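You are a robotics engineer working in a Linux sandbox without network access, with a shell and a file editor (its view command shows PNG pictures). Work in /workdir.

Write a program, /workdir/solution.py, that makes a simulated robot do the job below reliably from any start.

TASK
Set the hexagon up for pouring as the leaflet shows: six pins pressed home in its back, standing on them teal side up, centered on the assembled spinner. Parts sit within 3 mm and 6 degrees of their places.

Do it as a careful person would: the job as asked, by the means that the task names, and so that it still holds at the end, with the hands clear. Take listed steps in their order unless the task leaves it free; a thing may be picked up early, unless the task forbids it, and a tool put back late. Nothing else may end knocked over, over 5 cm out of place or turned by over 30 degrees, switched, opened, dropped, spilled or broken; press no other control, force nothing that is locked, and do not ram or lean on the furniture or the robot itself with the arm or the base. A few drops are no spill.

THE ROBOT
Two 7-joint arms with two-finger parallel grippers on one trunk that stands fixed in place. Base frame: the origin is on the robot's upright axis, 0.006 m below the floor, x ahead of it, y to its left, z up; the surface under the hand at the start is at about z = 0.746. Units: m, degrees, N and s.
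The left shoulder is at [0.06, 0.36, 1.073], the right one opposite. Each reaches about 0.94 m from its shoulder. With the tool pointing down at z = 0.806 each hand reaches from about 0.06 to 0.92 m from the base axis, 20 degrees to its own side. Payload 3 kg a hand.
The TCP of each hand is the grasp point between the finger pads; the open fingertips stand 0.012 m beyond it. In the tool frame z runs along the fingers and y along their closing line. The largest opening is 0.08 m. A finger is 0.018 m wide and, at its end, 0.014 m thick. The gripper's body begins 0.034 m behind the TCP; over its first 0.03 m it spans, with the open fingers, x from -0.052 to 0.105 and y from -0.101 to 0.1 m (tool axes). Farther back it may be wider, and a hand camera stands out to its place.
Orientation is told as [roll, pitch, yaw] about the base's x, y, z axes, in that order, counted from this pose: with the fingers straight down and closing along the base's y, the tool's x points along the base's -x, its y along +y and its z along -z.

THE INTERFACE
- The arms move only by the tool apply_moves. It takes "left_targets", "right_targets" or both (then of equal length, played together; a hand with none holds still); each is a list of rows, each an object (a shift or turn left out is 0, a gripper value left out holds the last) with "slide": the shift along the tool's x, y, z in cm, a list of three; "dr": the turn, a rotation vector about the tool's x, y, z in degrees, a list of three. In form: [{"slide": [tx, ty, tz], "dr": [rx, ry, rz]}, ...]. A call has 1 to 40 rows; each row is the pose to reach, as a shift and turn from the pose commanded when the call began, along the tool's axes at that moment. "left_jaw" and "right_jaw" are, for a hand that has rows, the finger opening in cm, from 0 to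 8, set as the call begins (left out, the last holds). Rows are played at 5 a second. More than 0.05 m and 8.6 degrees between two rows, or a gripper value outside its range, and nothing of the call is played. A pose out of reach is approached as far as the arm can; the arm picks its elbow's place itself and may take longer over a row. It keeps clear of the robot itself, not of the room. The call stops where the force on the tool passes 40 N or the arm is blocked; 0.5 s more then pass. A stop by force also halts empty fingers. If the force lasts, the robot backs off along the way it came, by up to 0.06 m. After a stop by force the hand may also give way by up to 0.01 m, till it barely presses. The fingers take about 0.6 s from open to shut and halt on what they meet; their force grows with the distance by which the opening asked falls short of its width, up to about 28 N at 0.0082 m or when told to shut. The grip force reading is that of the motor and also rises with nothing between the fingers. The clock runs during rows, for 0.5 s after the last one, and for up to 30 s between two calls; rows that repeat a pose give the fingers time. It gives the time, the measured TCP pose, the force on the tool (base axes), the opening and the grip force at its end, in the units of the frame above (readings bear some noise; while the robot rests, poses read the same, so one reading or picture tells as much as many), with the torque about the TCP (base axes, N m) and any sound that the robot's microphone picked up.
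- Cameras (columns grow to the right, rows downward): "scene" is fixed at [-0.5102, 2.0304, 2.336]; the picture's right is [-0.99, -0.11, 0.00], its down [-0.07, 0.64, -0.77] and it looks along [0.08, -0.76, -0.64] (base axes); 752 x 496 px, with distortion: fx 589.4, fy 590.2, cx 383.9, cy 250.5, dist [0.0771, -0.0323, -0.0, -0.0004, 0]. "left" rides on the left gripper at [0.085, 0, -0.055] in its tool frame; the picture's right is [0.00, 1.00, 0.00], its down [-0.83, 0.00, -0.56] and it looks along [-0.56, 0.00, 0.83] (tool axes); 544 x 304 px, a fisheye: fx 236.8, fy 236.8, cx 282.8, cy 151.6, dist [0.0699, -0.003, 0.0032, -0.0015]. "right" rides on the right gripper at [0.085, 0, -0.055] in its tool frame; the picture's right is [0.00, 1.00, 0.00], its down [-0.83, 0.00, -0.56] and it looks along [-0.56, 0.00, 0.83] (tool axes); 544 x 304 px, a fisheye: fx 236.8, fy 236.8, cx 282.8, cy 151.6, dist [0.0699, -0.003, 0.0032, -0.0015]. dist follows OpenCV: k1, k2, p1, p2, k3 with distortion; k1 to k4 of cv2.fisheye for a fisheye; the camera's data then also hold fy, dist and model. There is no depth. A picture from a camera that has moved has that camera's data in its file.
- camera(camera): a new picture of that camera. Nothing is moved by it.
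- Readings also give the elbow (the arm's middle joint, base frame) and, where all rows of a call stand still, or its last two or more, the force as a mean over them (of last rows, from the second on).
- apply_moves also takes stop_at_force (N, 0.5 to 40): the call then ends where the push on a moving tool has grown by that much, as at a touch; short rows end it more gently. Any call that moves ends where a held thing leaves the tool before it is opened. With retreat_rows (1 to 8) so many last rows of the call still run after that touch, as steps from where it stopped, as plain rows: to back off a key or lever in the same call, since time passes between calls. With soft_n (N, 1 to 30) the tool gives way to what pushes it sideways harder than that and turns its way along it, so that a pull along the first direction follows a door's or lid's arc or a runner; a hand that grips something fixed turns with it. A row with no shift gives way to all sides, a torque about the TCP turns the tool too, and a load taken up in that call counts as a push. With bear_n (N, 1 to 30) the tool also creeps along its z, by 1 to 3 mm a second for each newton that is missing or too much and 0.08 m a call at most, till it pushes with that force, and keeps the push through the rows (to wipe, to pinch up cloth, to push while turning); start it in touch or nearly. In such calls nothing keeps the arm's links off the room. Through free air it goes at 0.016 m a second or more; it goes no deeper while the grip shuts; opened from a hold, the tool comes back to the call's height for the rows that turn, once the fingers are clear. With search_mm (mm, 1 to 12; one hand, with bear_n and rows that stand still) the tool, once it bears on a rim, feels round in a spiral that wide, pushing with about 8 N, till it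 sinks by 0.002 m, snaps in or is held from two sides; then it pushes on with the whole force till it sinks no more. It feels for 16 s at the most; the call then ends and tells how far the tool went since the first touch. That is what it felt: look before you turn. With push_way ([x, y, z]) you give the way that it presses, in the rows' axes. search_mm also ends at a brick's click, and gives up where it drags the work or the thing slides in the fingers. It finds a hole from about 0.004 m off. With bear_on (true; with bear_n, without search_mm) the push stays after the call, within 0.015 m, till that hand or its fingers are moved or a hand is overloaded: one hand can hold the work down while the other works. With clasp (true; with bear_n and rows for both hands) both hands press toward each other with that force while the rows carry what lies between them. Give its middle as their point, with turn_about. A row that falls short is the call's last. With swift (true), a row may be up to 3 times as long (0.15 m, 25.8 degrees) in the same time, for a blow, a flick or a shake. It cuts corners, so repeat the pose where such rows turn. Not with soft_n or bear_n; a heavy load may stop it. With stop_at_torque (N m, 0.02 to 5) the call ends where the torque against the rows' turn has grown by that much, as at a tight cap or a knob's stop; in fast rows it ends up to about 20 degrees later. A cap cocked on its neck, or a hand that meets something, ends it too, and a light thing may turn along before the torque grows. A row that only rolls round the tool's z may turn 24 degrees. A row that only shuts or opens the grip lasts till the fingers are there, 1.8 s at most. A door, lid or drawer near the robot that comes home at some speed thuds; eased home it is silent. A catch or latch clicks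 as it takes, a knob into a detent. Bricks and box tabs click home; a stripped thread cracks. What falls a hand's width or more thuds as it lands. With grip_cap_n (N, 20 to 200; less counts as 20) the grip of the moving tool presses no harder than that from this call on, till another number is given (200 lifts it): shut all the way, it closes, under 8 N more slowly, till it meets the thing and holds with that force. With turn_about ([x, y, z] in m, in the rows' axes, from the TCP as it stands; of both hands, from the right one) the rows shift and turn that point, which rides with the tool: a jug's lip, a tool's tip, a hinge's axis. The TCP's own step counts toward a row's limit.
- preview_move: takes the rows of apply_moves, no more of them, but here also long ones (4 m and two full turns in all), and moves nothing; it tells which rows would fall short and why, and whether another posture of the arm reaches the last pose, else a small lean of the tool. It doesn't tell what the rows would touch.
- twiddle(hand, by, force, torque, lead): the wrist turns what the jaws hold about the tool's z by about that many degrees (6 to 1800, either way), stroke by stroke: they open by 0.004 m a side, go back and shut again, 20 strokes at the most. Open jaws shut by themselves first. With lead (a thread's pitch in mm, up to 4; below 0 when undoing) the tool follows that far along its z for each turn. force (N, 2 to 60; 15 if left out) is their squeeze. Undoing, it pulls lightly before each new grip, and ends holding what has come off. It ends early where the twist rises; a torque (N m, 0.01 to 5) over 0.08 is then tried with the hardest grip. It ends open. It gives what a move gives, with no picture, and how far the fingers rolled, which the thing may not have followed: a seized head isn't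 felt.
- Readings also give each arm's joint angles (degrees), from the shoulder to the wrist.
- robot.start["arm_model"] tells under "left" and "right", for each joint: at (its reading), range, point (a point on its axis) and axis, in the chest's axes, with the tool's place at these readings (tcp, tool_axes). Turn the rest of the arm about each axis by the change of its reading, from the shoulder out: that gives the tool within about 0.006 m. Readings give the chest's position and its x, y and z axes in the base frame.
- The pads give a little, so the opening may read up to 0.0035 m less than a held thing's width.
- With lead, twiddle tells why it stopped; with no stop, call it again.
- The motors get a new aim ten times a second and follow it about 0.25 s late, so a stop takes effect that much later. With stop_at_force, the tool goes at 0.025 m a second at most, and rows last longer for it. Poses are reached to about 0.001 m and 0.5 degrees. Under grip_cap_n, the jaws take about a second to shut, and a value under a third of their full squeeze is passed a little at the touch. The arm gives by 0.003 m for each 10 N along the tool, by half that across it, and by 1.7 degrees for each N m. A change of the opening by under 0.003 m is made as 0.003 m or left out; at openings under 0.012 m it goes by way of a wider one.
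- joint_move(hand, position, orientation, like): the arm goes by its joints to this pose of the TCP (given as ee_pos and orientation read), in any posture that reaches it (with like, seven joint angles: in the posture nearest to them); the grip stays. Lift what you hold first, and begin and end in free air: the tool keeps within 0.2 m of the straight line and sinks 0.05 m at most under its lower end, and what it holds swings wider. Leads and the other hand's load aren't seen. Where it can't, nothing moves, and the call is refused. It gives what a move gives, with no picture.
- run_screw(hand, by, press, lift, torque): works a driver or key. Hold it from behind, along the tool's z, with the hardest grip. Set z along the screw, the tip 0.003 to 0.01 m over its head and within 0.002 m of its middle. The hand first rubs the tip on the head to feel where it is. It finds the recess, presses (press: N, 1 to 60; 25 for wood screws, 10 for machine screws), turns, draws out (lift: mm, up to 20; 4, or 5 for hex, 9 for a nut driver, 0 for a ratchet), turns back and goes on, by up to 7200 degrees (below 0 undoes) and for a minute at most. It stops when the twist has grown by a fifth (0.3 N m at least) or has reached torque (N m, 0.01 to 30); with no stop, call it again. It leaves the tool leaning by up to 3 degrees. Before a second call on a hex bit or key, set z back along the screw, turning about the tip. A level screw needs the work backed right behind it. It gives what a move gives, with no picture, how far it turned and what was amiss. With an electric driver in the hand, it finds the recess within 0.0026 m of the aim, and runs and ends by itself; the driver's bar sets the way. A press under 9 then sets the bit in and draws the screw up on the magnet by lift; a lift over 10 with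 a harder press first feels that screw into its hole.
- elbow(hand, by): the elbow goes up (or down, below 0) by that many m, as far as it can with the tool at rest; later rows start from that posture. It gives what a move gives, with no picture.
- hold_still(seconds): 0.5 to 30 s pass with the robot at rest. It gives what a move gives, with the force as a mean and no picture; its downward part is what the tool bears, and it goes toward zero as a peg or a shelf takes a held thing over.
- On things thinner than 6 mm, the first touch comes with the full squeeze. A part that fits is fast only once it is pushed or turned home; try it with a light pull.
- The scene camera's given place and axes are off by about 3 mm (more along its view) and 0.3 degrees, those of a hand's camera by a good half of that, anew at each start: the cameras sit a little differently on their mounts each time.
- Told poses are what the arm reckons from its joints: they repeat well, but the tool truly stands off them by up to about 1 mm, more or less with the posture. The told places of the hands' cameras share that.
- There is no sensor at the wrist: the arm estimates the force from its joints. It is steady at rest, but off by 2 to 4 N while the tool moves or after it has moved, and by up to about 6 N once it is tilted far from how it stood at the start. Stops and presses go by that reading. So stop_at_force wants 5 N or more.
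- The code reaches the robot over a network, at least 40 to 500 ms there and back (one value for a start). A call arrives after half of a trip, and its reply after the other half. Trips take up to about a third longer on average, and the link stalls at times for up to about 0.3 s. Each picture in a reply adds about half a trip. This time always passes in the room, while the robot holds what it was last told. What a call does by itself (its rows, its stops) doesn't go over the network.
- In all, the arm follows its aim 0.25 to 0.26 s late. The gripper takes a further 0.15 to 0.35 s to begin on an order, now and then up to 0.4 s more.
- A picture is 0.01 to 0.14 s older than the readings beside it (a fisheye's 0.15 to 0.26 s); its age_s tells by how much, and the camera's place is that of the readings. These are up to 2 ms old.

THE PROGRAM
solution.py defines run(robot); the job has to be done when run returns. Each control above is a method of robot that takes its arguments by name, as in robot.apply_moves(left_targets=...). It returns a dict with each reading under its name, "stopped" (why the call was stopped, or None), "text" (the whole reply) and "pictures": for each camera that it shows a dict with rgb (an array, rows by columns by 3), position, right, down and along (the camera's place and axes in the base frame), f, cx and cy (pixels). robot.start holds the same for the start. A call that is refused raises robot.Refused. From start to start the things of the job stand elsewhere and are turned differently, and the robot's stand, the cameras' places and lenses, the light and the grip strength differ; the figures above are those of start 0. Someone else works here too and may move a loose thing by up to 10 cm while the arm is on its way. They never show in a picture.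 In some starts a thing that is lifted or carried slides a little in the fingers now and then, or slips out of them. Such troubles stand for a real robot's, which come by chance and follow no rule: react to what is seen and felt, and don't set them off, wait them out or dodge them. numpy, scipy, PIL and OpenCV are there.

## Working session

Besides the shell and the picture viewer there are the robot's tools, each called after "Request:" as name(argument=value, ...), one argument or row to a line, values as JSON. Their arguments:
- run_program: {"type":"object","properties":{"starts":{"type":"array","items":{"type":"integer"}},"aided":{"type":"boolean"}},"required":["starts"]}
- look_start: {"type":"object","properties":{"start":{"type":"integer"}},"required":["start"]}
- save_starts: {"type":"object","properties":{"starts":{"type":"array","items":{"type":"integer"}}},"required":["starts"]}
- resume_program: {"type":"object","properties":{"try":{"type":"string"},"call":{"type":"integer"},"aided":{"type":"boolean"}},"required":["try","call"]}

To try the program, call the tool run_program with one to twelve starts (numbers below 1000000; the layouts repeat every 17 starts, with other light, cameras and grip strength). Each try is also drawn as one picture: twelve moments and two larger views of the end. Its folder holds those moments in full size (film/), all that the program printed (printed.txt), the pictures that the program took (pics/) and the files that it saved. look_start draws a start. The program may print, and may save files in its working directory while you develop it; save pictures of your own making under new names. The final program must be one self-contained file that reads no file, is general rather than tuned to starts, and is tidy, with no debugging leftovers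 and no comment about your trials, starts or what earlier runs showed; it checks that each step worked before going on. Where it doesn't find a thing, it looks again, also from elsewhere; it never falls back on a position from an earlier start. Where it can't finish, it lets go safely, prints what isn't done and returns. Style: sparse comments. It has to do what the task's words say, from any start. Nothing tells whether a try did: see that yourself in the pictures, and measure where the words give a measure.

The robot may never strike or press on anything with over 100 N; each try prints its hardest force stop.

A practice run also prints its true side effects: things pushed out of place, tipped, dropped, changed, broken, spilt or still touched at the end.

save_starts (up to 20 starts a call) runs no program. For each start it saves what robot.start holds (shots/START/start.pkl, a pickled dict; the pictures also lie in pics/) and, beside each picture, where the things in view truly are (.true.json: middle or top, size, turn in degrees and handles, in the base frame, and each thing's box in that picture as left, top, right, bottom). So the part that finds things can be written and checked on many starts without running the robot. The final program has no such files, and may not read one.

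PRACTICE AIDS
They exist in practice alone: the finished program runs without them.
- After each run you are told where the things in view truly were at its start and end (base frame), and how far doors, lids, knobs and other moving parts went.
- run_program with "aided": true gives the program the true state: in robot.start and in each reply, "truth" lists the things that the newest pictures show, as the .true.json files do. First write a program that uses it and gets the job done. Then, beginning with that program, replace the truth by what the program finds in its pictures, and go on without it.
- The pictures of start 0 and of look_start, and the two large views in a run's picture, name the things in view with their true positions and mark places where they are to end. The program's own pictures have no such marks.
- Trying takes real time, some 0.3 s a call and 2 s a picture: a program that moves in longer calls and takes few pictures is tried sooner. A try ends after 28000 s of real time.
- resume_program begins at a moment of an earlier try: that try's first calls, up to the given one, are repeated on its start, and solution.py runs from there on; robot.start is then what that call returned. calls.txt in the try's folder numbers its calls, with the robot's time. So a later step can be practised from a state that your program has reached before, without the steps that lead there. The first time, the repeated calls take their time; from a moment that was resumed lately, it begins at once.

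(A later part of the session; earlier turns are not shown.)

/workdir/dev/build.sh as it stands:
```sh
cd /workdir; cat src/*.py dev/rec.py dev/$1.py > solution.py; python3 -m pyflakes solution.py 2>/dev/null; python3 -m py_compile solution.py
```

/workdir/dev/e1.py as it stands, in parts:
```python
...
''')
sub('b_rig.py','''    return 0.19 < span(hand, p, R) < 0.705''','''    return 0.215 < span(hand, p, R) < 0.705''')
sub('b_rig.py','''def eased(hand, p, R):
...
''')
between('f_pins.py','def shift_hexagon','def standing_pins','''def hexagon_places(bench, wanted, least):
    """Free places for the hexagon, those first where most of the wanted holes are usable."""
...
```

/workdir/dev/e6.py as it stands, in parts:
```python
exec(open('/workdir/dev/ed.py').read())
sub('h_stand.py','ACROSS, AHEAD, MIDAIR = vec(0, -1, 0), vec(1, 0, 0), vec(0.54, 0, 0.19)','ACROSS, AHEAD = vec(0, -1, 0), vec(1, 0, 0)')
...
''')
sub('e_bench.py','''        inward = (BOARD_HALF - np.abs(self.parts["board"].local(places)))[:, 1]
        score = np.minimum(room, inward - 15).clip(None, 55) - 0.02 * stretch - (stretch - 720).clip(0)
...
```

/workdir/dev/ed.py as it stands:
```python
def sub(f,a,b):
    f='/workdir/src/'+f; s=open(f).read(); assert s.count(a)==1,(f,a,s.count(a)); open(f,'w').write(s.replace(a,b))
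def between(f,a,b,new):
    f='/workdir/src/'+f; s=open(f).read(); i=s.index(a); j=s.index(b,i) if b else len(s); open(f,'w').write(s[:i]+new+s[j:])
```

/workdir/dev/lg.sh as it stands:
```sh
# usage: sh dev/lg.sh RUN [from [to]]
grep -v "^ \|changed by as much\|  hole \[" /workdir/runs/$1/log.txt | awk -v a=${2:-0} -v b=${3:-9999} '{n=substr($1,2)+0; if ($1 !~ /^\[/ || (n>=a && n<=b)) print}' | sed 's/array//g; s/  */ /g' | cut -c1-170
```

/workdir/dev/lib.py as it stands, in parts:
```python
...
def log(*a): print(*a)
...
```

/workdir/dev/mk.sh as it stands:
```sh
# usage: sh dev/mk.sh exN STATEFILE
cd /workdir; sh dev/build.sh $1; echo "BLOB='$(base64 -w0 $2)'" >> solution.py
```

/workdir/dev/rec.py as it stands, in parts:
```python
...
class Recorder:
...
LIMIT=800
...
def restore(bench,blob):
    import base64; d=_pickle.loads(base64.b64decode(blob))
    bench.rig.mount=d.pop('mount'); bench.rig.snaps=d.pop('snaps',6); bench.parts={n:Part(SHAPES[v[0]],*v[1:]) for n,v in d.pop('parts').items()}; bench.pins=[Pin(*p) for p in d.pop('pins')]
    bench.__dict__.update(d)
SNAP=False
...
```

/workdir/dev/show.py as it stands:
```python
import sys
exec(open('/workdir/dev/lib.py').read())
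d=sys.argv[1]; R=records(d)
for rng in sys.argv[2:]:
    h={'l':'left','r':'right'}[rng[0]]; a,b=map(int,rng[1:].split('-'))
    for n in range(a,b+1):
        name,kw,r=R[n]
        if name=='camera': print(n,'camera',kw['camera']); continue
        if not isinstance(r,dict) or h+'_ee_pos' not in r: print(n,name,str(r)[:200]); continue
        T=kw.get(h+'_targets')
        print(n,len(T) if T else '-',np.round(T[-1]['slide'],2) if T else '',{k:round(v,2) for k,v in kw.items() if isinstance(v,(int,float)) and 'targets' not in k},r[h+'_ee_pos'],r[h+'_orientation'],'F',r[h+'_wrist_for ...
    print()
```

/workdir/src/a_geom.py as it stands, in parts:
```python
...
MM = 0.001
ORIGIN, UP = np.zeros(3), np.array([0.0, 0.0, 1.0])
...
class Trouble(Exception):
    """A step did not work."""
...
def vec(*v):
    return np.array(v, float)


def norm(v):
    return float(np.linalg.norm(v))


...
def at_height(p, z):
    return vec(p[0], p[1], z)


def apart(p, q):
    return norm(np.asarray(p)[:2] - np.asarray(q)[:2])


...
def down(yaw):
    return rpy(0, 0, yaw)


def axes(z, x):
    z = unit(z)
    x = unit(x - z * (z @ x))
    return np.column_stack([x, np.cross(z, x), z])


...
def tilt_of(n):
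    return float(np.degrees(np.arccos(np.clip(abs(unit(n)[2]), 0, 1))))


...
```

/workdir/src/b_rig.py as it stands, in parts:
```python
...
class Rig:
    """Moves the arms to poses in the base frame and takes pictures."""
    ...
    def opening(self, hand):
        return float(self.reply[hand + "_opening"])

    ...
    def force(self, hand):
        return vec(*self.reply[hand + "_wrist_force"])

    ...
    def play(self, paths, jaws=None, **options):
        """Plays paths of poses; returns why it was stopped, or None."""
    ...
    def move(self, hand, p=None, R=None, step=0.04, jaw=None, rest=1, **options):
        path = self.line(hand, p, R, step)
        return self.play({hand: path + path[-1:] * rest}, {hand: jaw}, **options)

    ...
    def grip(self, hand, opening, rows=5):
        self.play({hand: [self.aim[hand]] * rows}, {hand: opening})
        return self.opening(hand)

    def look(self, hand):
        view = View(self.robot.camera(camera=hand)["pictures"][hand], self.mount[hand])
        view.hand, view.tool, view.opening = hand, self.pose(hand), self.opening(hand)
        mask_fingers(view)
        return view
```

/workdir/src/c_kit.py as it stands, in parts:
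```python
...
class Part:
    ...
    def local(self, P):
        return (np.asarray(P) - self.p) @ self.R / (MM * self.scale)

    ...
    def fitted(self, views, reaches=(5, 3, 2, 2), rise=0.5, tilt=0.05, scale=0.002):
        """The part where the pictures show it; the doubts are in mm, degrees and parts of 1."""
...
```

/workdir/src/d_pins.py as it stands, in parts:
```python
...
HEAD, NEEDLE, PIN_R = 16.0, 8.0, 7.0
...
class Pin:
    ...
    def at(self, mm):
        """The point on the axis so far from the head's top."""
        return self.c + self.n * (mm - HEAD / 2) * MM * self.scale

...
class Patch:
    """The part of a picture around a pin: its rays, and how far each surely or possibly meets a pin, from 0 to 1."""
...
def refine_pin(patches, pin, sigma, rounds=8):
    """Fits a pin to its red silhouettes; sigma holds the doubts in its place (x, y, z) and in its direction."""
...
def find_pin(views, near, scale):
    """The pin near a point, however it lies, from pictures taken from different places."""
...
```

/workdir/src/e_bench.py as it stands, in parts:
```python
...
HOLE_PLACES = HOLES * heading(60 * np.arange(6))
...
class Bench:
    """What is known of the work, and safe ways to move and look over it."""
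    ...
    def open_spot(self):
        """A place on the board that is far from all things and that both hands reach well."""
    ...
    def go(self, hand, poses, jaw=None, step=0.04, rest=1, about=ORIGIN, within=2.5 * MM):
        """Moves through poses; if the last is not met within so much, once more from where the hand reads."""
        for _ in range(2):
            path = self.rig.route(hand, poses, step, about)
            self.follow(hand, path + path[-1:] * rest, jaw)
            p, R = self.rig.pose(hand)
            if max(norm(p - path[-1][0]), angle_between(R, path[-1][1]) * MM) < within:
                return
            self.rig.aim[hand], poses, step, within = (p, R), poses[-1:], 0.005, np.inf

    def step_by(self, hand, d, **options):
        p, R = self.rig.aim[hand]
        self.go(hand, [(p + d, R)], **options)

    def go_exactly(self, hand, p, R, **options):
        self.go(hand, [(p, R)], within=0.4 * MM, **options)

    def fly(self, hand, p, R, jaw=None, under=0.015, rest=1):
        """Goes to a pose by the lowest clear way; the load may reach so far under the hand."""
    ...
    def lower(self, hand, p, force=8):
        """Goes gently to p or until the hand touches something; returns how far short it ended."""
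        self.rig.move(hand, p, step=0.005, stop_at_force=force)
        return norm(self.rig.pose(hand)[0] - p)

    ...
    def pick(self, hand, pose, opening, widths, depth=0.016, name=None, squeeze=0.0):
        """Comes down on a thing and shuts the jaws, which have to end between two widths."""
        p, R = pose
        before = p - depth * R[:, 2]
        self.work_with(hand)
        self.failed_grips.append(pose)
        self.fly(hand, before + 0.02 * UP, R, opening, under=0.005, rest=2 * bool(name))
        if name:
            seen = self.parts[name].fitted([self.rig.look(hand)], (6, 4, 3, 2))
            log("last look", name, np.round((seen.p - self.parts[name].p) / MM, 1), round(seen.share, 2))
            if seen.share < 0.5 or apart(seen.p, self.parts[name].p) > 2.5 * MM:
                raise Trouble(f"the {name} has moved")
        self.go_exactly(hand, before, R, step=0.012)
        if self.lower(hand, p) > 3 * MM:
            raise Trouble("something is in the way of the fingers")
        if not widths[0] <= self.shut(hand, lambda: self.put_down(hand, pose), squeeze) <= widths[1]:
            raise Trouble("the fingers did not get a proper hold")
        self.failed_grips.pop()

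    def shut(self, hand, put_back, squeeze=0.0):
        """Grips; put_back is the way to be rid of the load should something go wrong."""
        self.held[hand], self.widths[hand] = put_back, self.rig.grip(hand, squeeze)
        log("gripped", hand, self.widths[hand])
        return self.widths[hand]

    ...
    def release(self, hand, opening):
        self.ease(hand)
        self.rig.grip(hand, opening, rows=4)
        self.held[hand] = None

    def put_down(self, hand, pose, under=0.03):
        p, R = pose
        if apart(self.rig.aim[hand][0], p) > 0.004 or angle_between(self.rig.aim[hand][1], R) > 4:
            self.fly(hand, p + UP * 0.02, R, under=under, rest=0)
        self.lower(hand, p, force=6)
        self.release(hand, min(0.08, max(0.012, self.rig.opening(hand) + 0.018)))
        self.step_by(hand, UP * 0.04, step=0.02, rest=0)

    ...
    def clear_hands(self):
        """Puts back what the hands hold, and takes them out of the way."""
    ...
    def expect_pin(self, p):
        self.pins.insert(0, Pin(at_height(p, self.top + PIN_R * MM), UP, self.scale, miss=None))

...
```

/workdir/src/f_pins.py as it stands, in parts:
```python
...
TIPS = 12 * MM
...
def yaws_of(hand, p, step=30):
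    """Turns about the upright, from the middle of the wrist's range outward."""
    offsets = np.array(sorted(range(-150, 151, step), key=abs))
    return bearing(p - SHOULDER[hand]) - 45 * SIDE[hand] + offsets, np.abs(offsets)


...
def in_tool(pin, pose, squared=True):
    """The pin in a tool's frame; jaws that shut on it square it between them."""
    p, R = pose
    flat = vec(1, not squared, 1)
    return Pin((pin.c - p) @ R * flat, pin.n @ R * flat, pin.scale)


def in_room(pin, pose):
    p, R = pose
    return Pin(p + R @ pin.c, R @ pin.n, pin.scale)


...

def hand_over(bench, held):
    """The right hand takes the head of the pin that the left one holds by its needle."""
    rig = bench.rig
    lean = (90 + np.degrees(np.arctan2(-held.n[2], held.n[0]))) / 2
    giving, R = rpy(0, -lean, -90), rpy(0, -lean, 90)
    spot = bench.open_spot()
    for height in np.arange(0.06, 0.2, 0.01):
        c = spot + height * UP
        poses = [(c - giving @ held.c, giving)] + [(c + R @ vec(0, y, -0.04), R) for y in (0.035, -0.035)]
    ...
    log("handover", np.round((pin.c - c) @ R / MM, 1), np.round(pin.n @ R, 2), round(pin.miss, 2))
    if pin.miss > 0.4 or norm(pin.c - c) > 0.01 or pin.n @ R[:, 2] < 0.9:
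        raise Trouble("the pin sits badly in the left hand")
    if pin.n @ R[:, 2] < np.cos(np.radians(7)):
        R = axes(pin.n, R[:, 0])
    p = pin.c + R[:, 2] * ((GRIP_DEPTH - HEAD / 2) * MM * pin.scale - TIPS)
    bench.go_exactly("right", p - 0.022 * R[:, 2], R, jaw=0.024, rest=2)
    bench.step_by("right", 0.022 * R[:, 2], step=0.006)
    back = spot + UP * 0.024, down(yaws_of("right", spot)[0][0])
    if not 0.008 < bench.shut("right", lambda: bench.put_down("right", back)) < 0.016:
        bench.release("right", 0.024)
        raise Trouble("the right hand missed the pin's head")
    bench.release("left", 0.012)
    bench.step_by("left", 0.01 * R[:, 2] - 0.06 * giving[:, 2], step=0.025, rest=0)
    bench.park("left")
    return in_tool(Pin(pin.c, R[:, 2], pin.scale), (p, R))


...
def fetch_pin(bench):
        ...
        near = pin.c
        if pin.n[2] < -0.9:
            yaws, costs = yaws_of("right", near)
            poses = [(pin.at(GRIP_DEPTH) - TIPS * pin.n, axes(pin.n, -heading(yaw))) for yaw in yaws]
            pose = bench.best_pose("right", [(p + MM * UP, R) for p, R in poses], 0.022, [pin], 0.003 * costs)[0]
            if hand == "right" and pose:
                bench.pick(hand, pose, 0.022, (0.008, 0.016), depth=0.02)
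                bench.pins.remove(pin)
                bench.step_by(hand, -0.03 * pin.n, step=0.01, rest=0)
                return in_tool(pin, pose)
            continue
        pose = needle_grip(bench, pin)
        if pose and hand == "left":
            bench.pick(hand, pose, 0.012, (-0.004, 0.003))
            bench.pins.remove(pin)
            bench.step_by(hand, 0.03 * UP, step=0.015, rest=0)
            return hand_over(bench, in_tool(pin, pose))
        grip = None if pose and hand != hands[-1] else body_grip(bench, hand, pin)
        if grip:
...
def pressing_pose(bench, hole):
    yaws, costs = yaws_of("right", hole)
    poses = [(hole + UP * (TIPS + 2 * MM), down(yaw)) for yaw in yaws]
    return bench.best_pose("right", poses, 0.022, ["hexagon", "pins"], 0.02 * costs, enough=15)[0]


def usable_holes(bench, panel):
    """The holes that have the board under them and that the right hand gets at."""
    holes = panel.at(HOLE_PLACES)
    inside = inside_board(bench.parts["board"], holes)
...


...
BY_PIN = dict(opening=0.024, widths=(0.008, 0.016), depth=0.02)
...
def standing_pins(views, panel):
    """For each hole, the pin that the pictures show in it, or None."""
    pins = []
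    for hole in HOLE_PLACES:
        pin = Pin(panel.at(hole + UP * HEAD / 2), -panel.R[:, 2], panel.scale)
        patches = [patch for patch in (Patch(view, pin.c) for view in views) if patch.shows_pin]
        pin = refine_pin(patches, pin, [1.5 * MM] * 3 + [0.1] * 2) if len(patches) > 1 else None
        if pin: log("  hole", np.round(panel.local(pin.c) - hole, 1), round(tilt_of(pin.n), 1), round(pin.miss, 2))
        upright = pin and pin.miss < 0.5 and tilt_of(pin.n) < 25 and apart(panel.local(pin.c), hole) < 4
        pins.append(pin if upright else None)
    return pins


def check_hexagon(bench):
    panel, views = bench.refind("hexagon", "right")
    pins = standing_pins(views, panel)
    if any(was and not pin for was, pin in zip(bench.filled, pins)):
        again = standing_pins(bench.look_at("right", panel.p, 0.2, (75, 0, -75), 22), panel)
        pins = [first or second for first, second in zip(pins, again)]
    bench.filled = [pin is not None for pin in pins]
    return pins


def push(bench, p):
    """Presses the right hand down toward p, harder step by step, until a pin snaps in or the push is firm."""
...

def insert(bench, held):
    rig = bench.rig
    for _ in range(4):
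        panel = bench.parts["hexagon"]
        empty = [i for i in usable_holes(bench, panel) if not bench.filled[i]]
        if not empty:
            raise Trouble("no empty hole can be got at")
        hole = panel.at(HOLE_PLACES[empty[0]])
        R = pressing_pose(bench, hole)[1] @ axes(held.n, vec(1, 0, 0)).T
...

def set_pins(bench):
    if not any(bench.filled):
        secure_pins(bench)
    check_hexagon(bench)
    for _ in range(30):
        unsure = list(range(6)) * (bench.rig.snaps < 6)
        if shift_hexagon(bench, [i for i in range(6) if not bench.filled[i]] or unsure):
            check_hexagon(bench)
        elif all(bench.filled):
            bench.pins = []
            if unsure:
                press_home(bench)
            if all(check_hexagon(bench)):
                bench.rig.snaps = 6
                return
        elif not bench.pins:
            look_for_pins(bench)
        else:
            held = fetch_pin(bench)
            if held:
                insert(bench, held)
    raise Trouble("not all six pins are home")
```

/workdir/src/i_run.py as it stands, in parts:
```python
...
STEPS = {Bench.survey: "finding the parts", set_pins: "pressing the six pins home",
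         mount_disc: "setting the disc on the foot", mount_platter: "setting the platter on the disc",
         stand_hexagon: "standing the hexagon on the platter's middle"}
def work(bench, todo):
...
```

```bash
cd /workdir && cat > /tmp/e.py <<'E'
exec(open('/workdir/dev/ed.py').read())
sub('f_pins.py','''def hand_over(bench, held):''','''def lay_aside(bench):
    """Lets a pin that the right hand holds by its head topple on an open place."""
    spot = bench.open_spot()
    bench.put_down("right", (spot + UP * 0.024, down(yaws_of("right", spot)[0][0])))


def hand_over(bench, held):''')
sub('f_pins.py','''    back = spot + UP * 0.024, down(yaws_of("right", spot)[0][0])
    if not 0.008 < bench.shut("right", lambda: bench.put_down("right", back)) < 0.016:''','''    if not 0.008 < bench.shut("right", lambda: lay_aside(bench)) < 0.016:''')
sub('f_pins.py','''                bench.step_by(hand, -0.03 * pin.n, step=0.01, rest=0)
''','''                bench.step_by(hand, -0.03 * pin.n, step=0.01, rest=0)
                bench.held[hand] = lambda: lay_aside(bench)
''')
sub('f_pins.py','''        if pin: log("  hole"''','''        free = pin and pin.miss > 0.05 and find_pin(views, pin.c, pin.scale)
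        pin = free if free and free.miss < 0.5 * pin.miss else pin
        if pin: log("  hole"''')
sub('f_pins.py','''tilt_of(pin.n) < 25 and apart(panel.local(pin.c), hole) < 4''','''tilt_of(pin.n) < 25 and apart(panel.local(pin.c), hole) < 5''')
sub('f_pins.py','''    bench.filled = [pin is not None for pin in pins]
''','''    for hole, was, pin in zip(HOLE_PLACES, bench.filled, pins):
        if was and not pin:
            bench.expect_pin(panel.at(hole))
    bench.filled = [pin is not None for pin in pins]
''')
between('f_pins.py','def insert(bench, held):','def set_pins','''def press_pin(bench, i):
    """Presses on a pin's head with shut fingertips."""
    head = bench.parts["hexagon"].at(HOLE_PLACES[i] + HEAD * UP)
    pose = pressing_pose(bench, head - HEAD * MM * UP)
    if pose is None:
        raise Trouble("a pin can't be got at to press it")
    bench.fly("right", head + (TIPS + 0.02) * UP, pose[1], jaw=0, under=0, rest=0)
    bench.go_exactly("right", head + (TIPS + 0.009) * UP, pose[1], step=0.01)
    bench.lower("right", head + (TIPS - 0.004) * UP)
    log("touch", i, round((bench.rig.pose("right")[0][2] - TIPS - head[2]) / MM, 1), bench.rig.force("right"))
    push(bench, head + (TIPS - 0.004) * UP)
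    log("pressed", i, bench.rig.force("right"), "snap" in bench.rig.reply["text"])
    bench.go("right", [(head + (TIPS + 0.02) * UP, pose[1])], step=0.012, rest=0)


def settle_pin(bench, i):
    """Presses again on a pin that did not snap in; if it still doesn't, takes it out to start afresh."""
    snaps = bench.rig.snaps
    for attempt in range(3):
        before = bench.parts["hexagon"]
        if bench.rig.snaps > snaps or not check_hexagon(bench)[i] or apart(bench.parts["hexagon"].p, before.p) > 0.01:
            return
        if attempt < 2:
            press_pin(bench, i)
    panel = bench.parts["hexagon"]
    pose = pressing_pose(bench, panel.at(HOLE_PLACES[i]))
    if pose:
        bench.pick("right", pose, **BY_PIN)
        bench.step_by("right", 0.02 * UP, step=0.005, rest=2)
        still = panel.fitted([bench.rig.look("right")], (4, 3, 2, 2))
        log("pulled", i, round(still.share, 2), np.round((still.p - panel.p) / MM, 1))
        if still.share < 0.55 or apart(still.p, panel.p) > 0.004:
            bench.rig.snaps += 1
            return bench.put_down("right", pose)
        bench.filled[i] = False
        lay_aside(bench)
        bench.expect_pin(bench.rig.aim["right"][0])


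def insert(bench, gripped):
    rig, held = bench.rig, gripped
    for _ in range(5):
        panel = bench.parts["hexagon"]
        empty = [i for i in usable_holes(bench, panel) if not bench.filled[i]]
        if not empty:
            raise Trouble("no empty hole can be got at")
        i = min(empty, key=lambda i: any(apart(pin.c, panel.at(HOLE_PLACES[i])) < 0.02 for pin in bench.pins))
        hole = panel.at(HOLE_PLACES[i])
        R = pressing_pose(bench, hole)[1] @ axes(held.n, vec(1, 0, 0)).T
        bench.fly("right", hole - R @ held.at(HEAD + NEEDLE) + 0.02 * UP, R, under=0.015, rest=2)
        view = rig.look("right")
        expected = in_room(held, view.tool)
        patch = Patch(view, expected.c, 20 * MM)
        if not patch.shows_pin or rig.opening("right") < 0.007:
            raise Trouble("the pin is not in the right hand")
        pin, seen = refine_pin([patch], expected, [MM, MM, 3 * MM, 0.2, 0.2]), panel.fitted([view], (4, 3, 2, 2))
        log("hover", np.round((pin.c - expected.c) @ R / MM, 1), np.round(pin.n @ R, 2), round(pin.miss, 2), "hex", np.round((seen.at(HOLE_PLACES[i]) - hole) / MM, 1), round(seen.share, 2))
        if seen.share < 0.55 or apart(seen.p, panel.p) > 0.008:
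            check_hexagon(bench)
            continue
        if norm(pin.c - expected.c) > 2.5 * MM or pin.n @ expected.n < np.cos(np.radians(10)):
            held = in_tool(pin, view.tool, squared=False)
            if (held.c - gripped.c)[2] > 4.5 * MM or held.n @ gripped.n < np.cos(np.radians(15)):
                raise Trouble("the pin has slid in the fingers")
            continue
        bench.parts["hexagon"], hole, snaps = seen, seen.at(HOLE_PLACES[i]), rig.snaps
        hover = hole - R @ held.at(HEAD + NEEDLE) + 0.003 * UP
        home = hover - (3 + NEEDLE * bench.scale) * MM * UP
        bench.go_exactly("right", hover, R, step=0.008)
        short = bench.lower("right", home + 3 * MM * UP)
        log("short", round(short / MM, 1), rig.force("right"))
        if short < 5.7 * MM and (push(bench, home) < 5 * MM or rig.snaps > snaps):
            bench.filled[i], bench.held["right"] = True, lambda: bench.release("right", 0.024)
            rig.move("right", at_height(rig.pose("right")[0], max(rig.pose("right")[0][2], home[2])), step=0.005)
            bench.release("right", 0.024)
            bench.step_by("right", 0.03 * UP, step=0.015, rest=0)
            return settle_pin(bench, i) if rig.snaps == snaps else None
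        bench.go("right", [(hover + 0.017 * UP, R)], step=0.008)
        check_hexagon(bench)
    raise Trouble("the pin did not go into its hole")


def press_home(bench):
    """Presses on the pins, the proudest first, until all six have snapped in."""
    pins = check_hexagon(bench)
    for i in sorted((i for i in usable_holes(bench, bench.parts["hexagon"]) if pins[i]), key=lambda i: -pins[i].c[2]):
        if bench.rig.snaps < sum(bench.filled):
            press_pin(bench, i)


''')
sub('e_bench.py','if seen.share < 0.5 or apart(seen.p','if seen.share < 0.42 or apart(seen.p')
E
python3 /tmp/e.py; python3 dev/show.py runs/047_start405 r278-283; python3 dev/show.py runs/047_start407 l325-329; python3 dev/show.py runs/047_start66 r166-173;  sh dev/lg.sh 047_start404 384 480
```

```text
278 2 [0.   0.   0.15] {} [0.6464, -0.1573, 0.771] [-0.1, -0.2, 63.8] F [-0.7, 2.0, 15.0] op 0.0122 24.0  SNAP
279 4 [-0.06 -0.01 -0.6 ] {} [0.6465, -0.1572, 0.7709] [0.0, 0.0, 63.8] F [0.9, 2.5, 2.7] op 0.0122 24.1  
280 2 [-0.01 -0.    0.08] {} [0.6465, -0.1572, 0.7709] [0.0, 0.0, 63.8] F [0.8, 2.5, 2.7] op 0.0122 24.4  
281 4 [0. 0. 0.] {'right_jaw': 2.4} [0.6455, -0.1568, 0.7706] [0.0, 0.0, 63.8] F [1.5, 3.2, 0.7] op 0.0241 0.1 stopped in row 4 (right hand): the force on the tool passed its limit at 40 N (the reading 
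282 4 [ 0.  0. -3.] {} [0.6458, -0.157, 0.8013] [0.0, 0.0, 63.8] F [1.5, 0.4, 1.1] op 0.0241 0.0  
283 11 [-6.09 10.46 -1.59] {'right_jaw': 5.0} [0.5794, -0.0563, 0.8174] [0.0, 12.1, 26.5] F [-0.6, 0.9, 1.3] op 0.0503 0.0  

325 4 [-0.68 -0.    1.88] {} [0.3493, 0.2988, 0.8007] [-0.2, 20.3, -40.1] F [-0.3, -0.8, 0.3] op 0.0459 0.0  
326 2 [ 0.06  0.04 -0.02] {} [0.3492, 0.2997, 0.8009] [0.2, 19.9, -39.5] F [-0.2, -0.4, 0.7] op 0.0459 0.0  
327 6 [0.  0.  1.6] {'stop_at_force': 8} [0.3452, 0.3031, 0.787] [0.1, 19.9, -39.5] F [1.5, 0.3, 1.0] op 0.0459 0.0 stopped in row 6 (left hand): the force on the tool passed its limit at 40 N (the readings 
328 5 [0. 0. 0.] {'left_jaw': 0.0} [0.345, 0.3031, 0.7868] [0.2, 19.9, -39.5] F [1.5, 0.3, 1.0] op 0.0261 44.6  
329 10 [ 1.78  0.01 -4.92] {} [0.3453, 0.3033, 0.8389] [0.1, 19.9, -39.5] F [0.1, -1.6, -1.4] op 0.0261 45.0  

166 -  {} [0.5352, 0.0827, 0.8527] [0.3, -44.6, 89.8] F [1.0, -0.7, 1.6] op 0.0119 28.3  
167 -  {'left_jaw': 1.2} [0.5355, 0.0824, 0.8533] [0.2, -44.7, 89.8] F [2.8, -0.7, 0.8] op 0.0119 28.4  
168 -  {} [0.5354, 0.0826, 0.8533] [0.2, -44.7, 89.8] F [2.4, -1.5, 0.2] op 0.0119 28.3  
169 -  {} [0.5354, 0.0825, 0.8533] [0.2, -44.7, 89.8] F [2.4, -0.7, -0.4] op 0.0 22.3 stopped in row 6 (right hand): the held thing left the tool; the commanded pose is now the 
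170 -  {} [0.5355, 0.0825, 0.8533] [0.2, -44.7, 89.8] F [2.4, -2.5, 1.7] op 0.0 21.8  
171 11 [11.01  3.79 -4.53] {} [0.4975, -0.0275, 0.8083] [-0.1, 0.1, 82.3] F [0.2, 0.6, 0.6] op 0.0 22.2  
172 camera right
173 -  {} [0.4975, -0.0277, 0.8083] [-0.1, 0.1, 82.3] F [0.2, 0.4, 0.6] op 0.0 22.0  

[384 834s] refind disc [-0.1 0.4 -0. ] 0.7 1.0
[386 838s] last look platter [ 0.7 -0.1 0.1] 1.0
[390 847s] gripped left 0.0025
[392 852s] in hand [ 3. 14.8 -0.4] 4.4 0.21 0.0032
[392 852s] TROUBLE the part is no longer held properly
[401 872s] CHECKPOINT trouble401
[405 881s] refind platter [1.2 1.4 0.2] 0.1 1.0
[405 881s] seated? platter -34.0 0.1 [ 2.7 366. -28.6]
[409 890s] refind disc [-0. 0. -0.] 0.7 1.0
[411 894s] last look platter [0.8 0.1 0.4] 1.0
[415 902s] gripped left 0.0025
[417 906s] in hand [-0.6 1.3 5.8] 5.0 1.0 0.0022
[421 916s] in hand [ 0.2 -0.2 1.1] 0.6 1.0 0.0022
[424 920s] in hand [-0.3 0.7 0.7] 0.3 1.0 0.0022
[424 920s] entered? [0. 0. 0.] [ 0.2 -0.3 8.9] 0.3
[432 936s] refind platter [ 1.4 -0.1 -1. ] 0.2 1.0
[432 936s] seated? platter -0.3 0.2 [1.5 0.1 5.1]
[432 936s] CHECKPOINT mount_platter
[437 950s] refind hexagon [-0. 0.1 -0.1] 0.0 0.97
[439 953s] last look hexagon [0.3 1.1 0.6] 0.99
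[443 962s] gripped right 0.0122
[445 966s] stopped: stopped in row 5 (right hand): the held thing left the tool; the commanded pose is now the measured one
[445 966s] text: heard: thud
[445 966s] TROUBLE the right hand was stopped: stopped in row 5 (right hand): the held thing left the tool; the commanded pose is now the measured one
[448 974s] CHECKPOINT trouble448
[454 982s] teal [0, 0, 0, 0]
[454 982s] fallen hexagon [ 0.7013 -0.1305 0.7882]
[454 982s] TRUTH panel [0.709, -0.132, 0.758] 13.0 0 [0.749, 0.766]
[454 982s] TRUTH platter [0.634, 0.137, 0.805] -82.0 0 [0.799, 0.811]
[459 997s] refind hexagon [-2.6 0.3 -1.9] 4.3 0.31
[459 997s] hunt hexagon 0.81 1.0 [ 0.7083 -0.133 0.7654] 0.0
[465 1014s] refind platter [ 0.1 0.1 -0.2] 0.2 1.0
[465 1014s] seated? platter -0.5 0.2 [0.1 0.1 4.9]
[470 1027s] refind hexagon [ 0. 0. -0.5] 0.0 0.97
[472 1030s] last look hexagon [0. 0.9 0.7] 0.97
[476 1038s] gripped right 0.0126
```

```bash
cd /workdir && python3 - <<'E'
exec(open('/workdir/dev/ed.py').read())
sub('b_rig.py','''        self.play({hand: [self.aim[hand]] * rows}, {hand: opening})
        return''','''        for _ in range(2):
            if not self.play({hand: [self.aim[hand]] * rows}, {hand: opening}):
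                break
        return''')
E
cat > dev/ex21.py <<'E'

_push,_insert,_heard=push,insert,Rig.heard
COUNT=0
def insert(bench,g):
    global COUNT; COUNT+=1; _insert(bench,g)
    log('AFTER',COUNT,bench.filled,bench.rig.snaps,[p.c for p in bench.pins])
    if COUNT==3: check_hexagon(bench); raise KeyError
def push(bench,p): return 0 if COUNT==1 else _push(bench,p)
Rig.heard=lambda s,x: 0 if COUNT==2 else _heard(s,x)
_lower=Bench.lower
def lower(s,hand,p,force=8):
    import sys
    if COUNT==1 and sys._getframe(1).f_code.co_name in('press_pin','insert'): p=p+UP*(0.012 if sys._getframe(1).f_code.co_name=='press_pin' else 0.003)
    return _lower(s,hand,p,force)
Bench.lower=lower
def run(robot):
    global REC,SNAP,LIMIT
    REC=Recorder(robot); bench=Bench(REC); restore(bench,BLOB); LIMIT=300
    try:
        work(bench,list(STEPS)[1:2]); bench.clear_hands()
    except Exception: log(_tb.format_exc())
E
sh dev/mk.sh ex21 runs/047_start402/state_survey.pkl; grep CHECK runs/047_start402/log.txt | head -1
```

```text
[26 53s] CHECKPOINT survey
```

Request:
resume_program(
  try="047_start402",
  call=27,
  aided=true,
)

```text
start 402: the program ran to its end; ended at 492 s after 242 calls; force stops 0; side effects: none; picture: runs/048_start402/film.png
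truly, at the start (base frame, m): spinner foot middle [0.54, -0.068, 0.769], turned 79.0 degrees; small turntable disc middle [0.435, 0.127, 0.77], turned -84.0 degrees; round drip platter middle [0.56, 0.292, 0.77], turned -84.0 degrees; small hexagon panel middle [0.612, -0.271, 0.757], turned -84.0 degrees; jumbo pin middle [0.38, -0.136, 0.753], turned -178.0 degrees; jumbo pin middle [0.451, -0.223, 0.764], turned 96.0 degrees; jumbo pin middle [0.426, -0.242, 0.755], turned -90.0 degrees; jumbo pin middle [0.499, -0.262, 0.755], turned -101.0 degrees; jumbo pin middle [0.488, -0.34, 0.755], turned 76.0 degrees; jumbo pin middle [0.565, -0.391, 0.755], turned -86.0 degrees; spinner kit board middle [0.552, -0.012, 0.756], turned -84.0 degrees; spinner leaflet middle [0.876, -0.015, 0.874], turned -96.0 degrees
truly, at the end (base frame, m): spinner foot middle [0.541, -0.068, 0.769], turned 79.0 degrees; small turntable disc middle [0.435, 0.127, 0.77], turned -84.0 degrees; round drip platter middle [0.561, 0.292, 0.77], turned -84.0 degrees; small hexagon panel middle [0.618, -0.266, 0.757], turned -85.0 degrees; jumbo pin middle [0.38, -0.136, 0.753], turned -178.0 degrees; jumbo pin middle [0.451, -0.223, 0.764], turned 96.0 degrees; jumbo pin middle [0.426, -0.242, 0.756], turned -90.0 degrees; jumbo pin middle [0.611, -0.182, 0.77], turned 42.0 degrees; jumbo pin middle [0.489, -0.34, 0.756], turned 76.0 degrees; jumbo pin middle [0.687, -0.218, 0.769], turned 6.0 degrees; spinner kit board middle [0.552, -0.012, 0.756], turned -84.0 degrees; spinner leaflet middle [0.876, -0.015, 0.874], turned -96.0 degrees; rumpled yellow t-shirt middle [0.674, 0.549, 0.777], its own corners (two of the hem, then the upper outer ends) [[0.669, 0.628, 0.743], [0.685,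 0.557, 0.743], [0.586, 0.495, 0.742], [0.753, 0.61, 0.742]], the middle of its top edge [0.668, 0.466, 0.746], 19% lying open
```

```bash
cd /workdir && sh dev/lg.sh 048_start402 | grep -v "gripped\|handover"
```

```text
[4 70s] refind hexagon [ 0.4 0.6 -0.3] 0.0 1.0
[8 75s] examined right [ 0.5629 -0.3906 0.7568] (([ 0.5604, -0.3915, 0.7546]), ([0.9606, 0.2779, 0. ]), np.float64(0.03))
[24 108s] examined left [0.5744 0.0657 0.7548] (([0.5728, 0.0663, 0.7546]), ([0.6917, 0.7222, 0. ]), np.float64(0.02))
[48 160s] hover [-0.5 -0.5 -0.2] [-0.03 0. 1. ] 0.01 hex [-0.5 -0. 0.9] 1.0
[51 165s] short 0.5 [-1.1 0.8 2.1]
[59 177s] refind hexagon [-0.4 -0.4 -1. ] 0.0 0.99
[63 183s] touch 0 8.7 [1.9 0.7 1.2]
[63 183s] pressed 0 [1.9 0.7 1.2] False
[68 191s] refind hexagon [ 0.3 0.2 -0.2] 0.0 0.99
[72 197s] touch 0 8.8 [0.2 1.5 0.5]
[72 197s] pressed 0 [0.2 1.5 0.5] False
[77 205s] refind hexagon [ 0. -0.2 -0.3] 0.0 1.0
[83 215s] pulled 0 1.0 [0.1 0.8 0.9]
[88 225s] AFTER 1 [False, False, False, False, False, False] 0 [([0.5748, 0.0662, 0.7548]), ([ 0.5044, -0.2634, 0.7568]), ([ 0.481 , -0.3406, 0.7568]), ([ 0.4391, -0.2186
[94 238s] examined left [0.5748 0.0662 0.7548] (([0.5817, 0.0454, 0.7546]), ([-0.2803, 0.9599, 0. ]), np.float64(0.02))
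[118 288s] hover [-0.7 0.4 -0.6] [-0.02 -0.02 1. ] 0.01 hex [0. 0.8 0.9] 1.0
[121 293s] short 1.8 [0. 1. 3.8]
[131 304s] push 13.5 -4.4 [-4.9 0.6 19.7] 0
[139 317s] refind hexagon [ 1.7 0.7 -0.8] 0.0 0.98
[143 323s] touch 0 2.5 [0.7 0.6 0.5]
[150 331s] push 9.0 4.7 [-4.6 -1.8 27.6] 0
[150 331s] pressed 0 [-4.6 -1.8 27.6] False
[155 340s] refind hexagon [ 1.7 1.6 -0.4] 0.0 0.99
[158 345s] touch 0 1.6 [0.5 2.7 1.9]
[164 352s] push 7.5 5.3 [-4.9 1.4 26.7] 0
[164 352s] pressed 0 [-4.9 1.4 26.7] False
[169 360s] refind hexagon [ 1.2 0.7 -0.3] 0.0 0.99
[176 371s] pulled 0 0.31 [ 0.5 -0.6 0.6]
[180 378s] AFTER 2 [True, False, False, False, False, False] 1 [([ 0.5044, -0.2634, 0.7568]), ([ 0.481 , -0.3406, 0.7568]), ([ 0.4391, -0.2186, 0.7568]), ([ 0.4296, -0.24
[184 382s] examined right [ 0.5044 -0.2634 0.7568] (([ 0.5027, -0.2637, 0.7546]), ([-0.9182, 0.3962, 0. ]), np.float64(0.02))
[201 417s] examined left [0.5744 0.0657 0.7548] (([0.5758, 0.0669, 0.7546]), ([-0.9239, 0.3827, 0. ]), np.float64(0.02))
[225 467s] hover [-0.5 -0.2 -1.3] [-0.02 -0. 1. ] 0.01 hex [0.1 0.8 1.1] 0.99
[228 471s] short 2.5 [-1.3 0.1 5.1]
[234 478s] push 7.5 -1.6 [-4. 1.3 12.3] 1
[238 484s] AFTER 3 [True, True, False, False, False, False] 2 [([ 0.481 , -0.3406, 0.7568]), ([ 0.4391, -0.2186, 0.7568]), ([ 0.4296, -0.2418, 0.7568]), ([ 0.3888, -0.138
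[242 492s] refind hexagon [ 1.8 1.1 -0.9] 0.0 0.99
[242 492s] Traceback (most recent call last):
KeyError
```

```bash
cd /workdir && sh dev/build.sh full && echo ok
```

```text
ok
```

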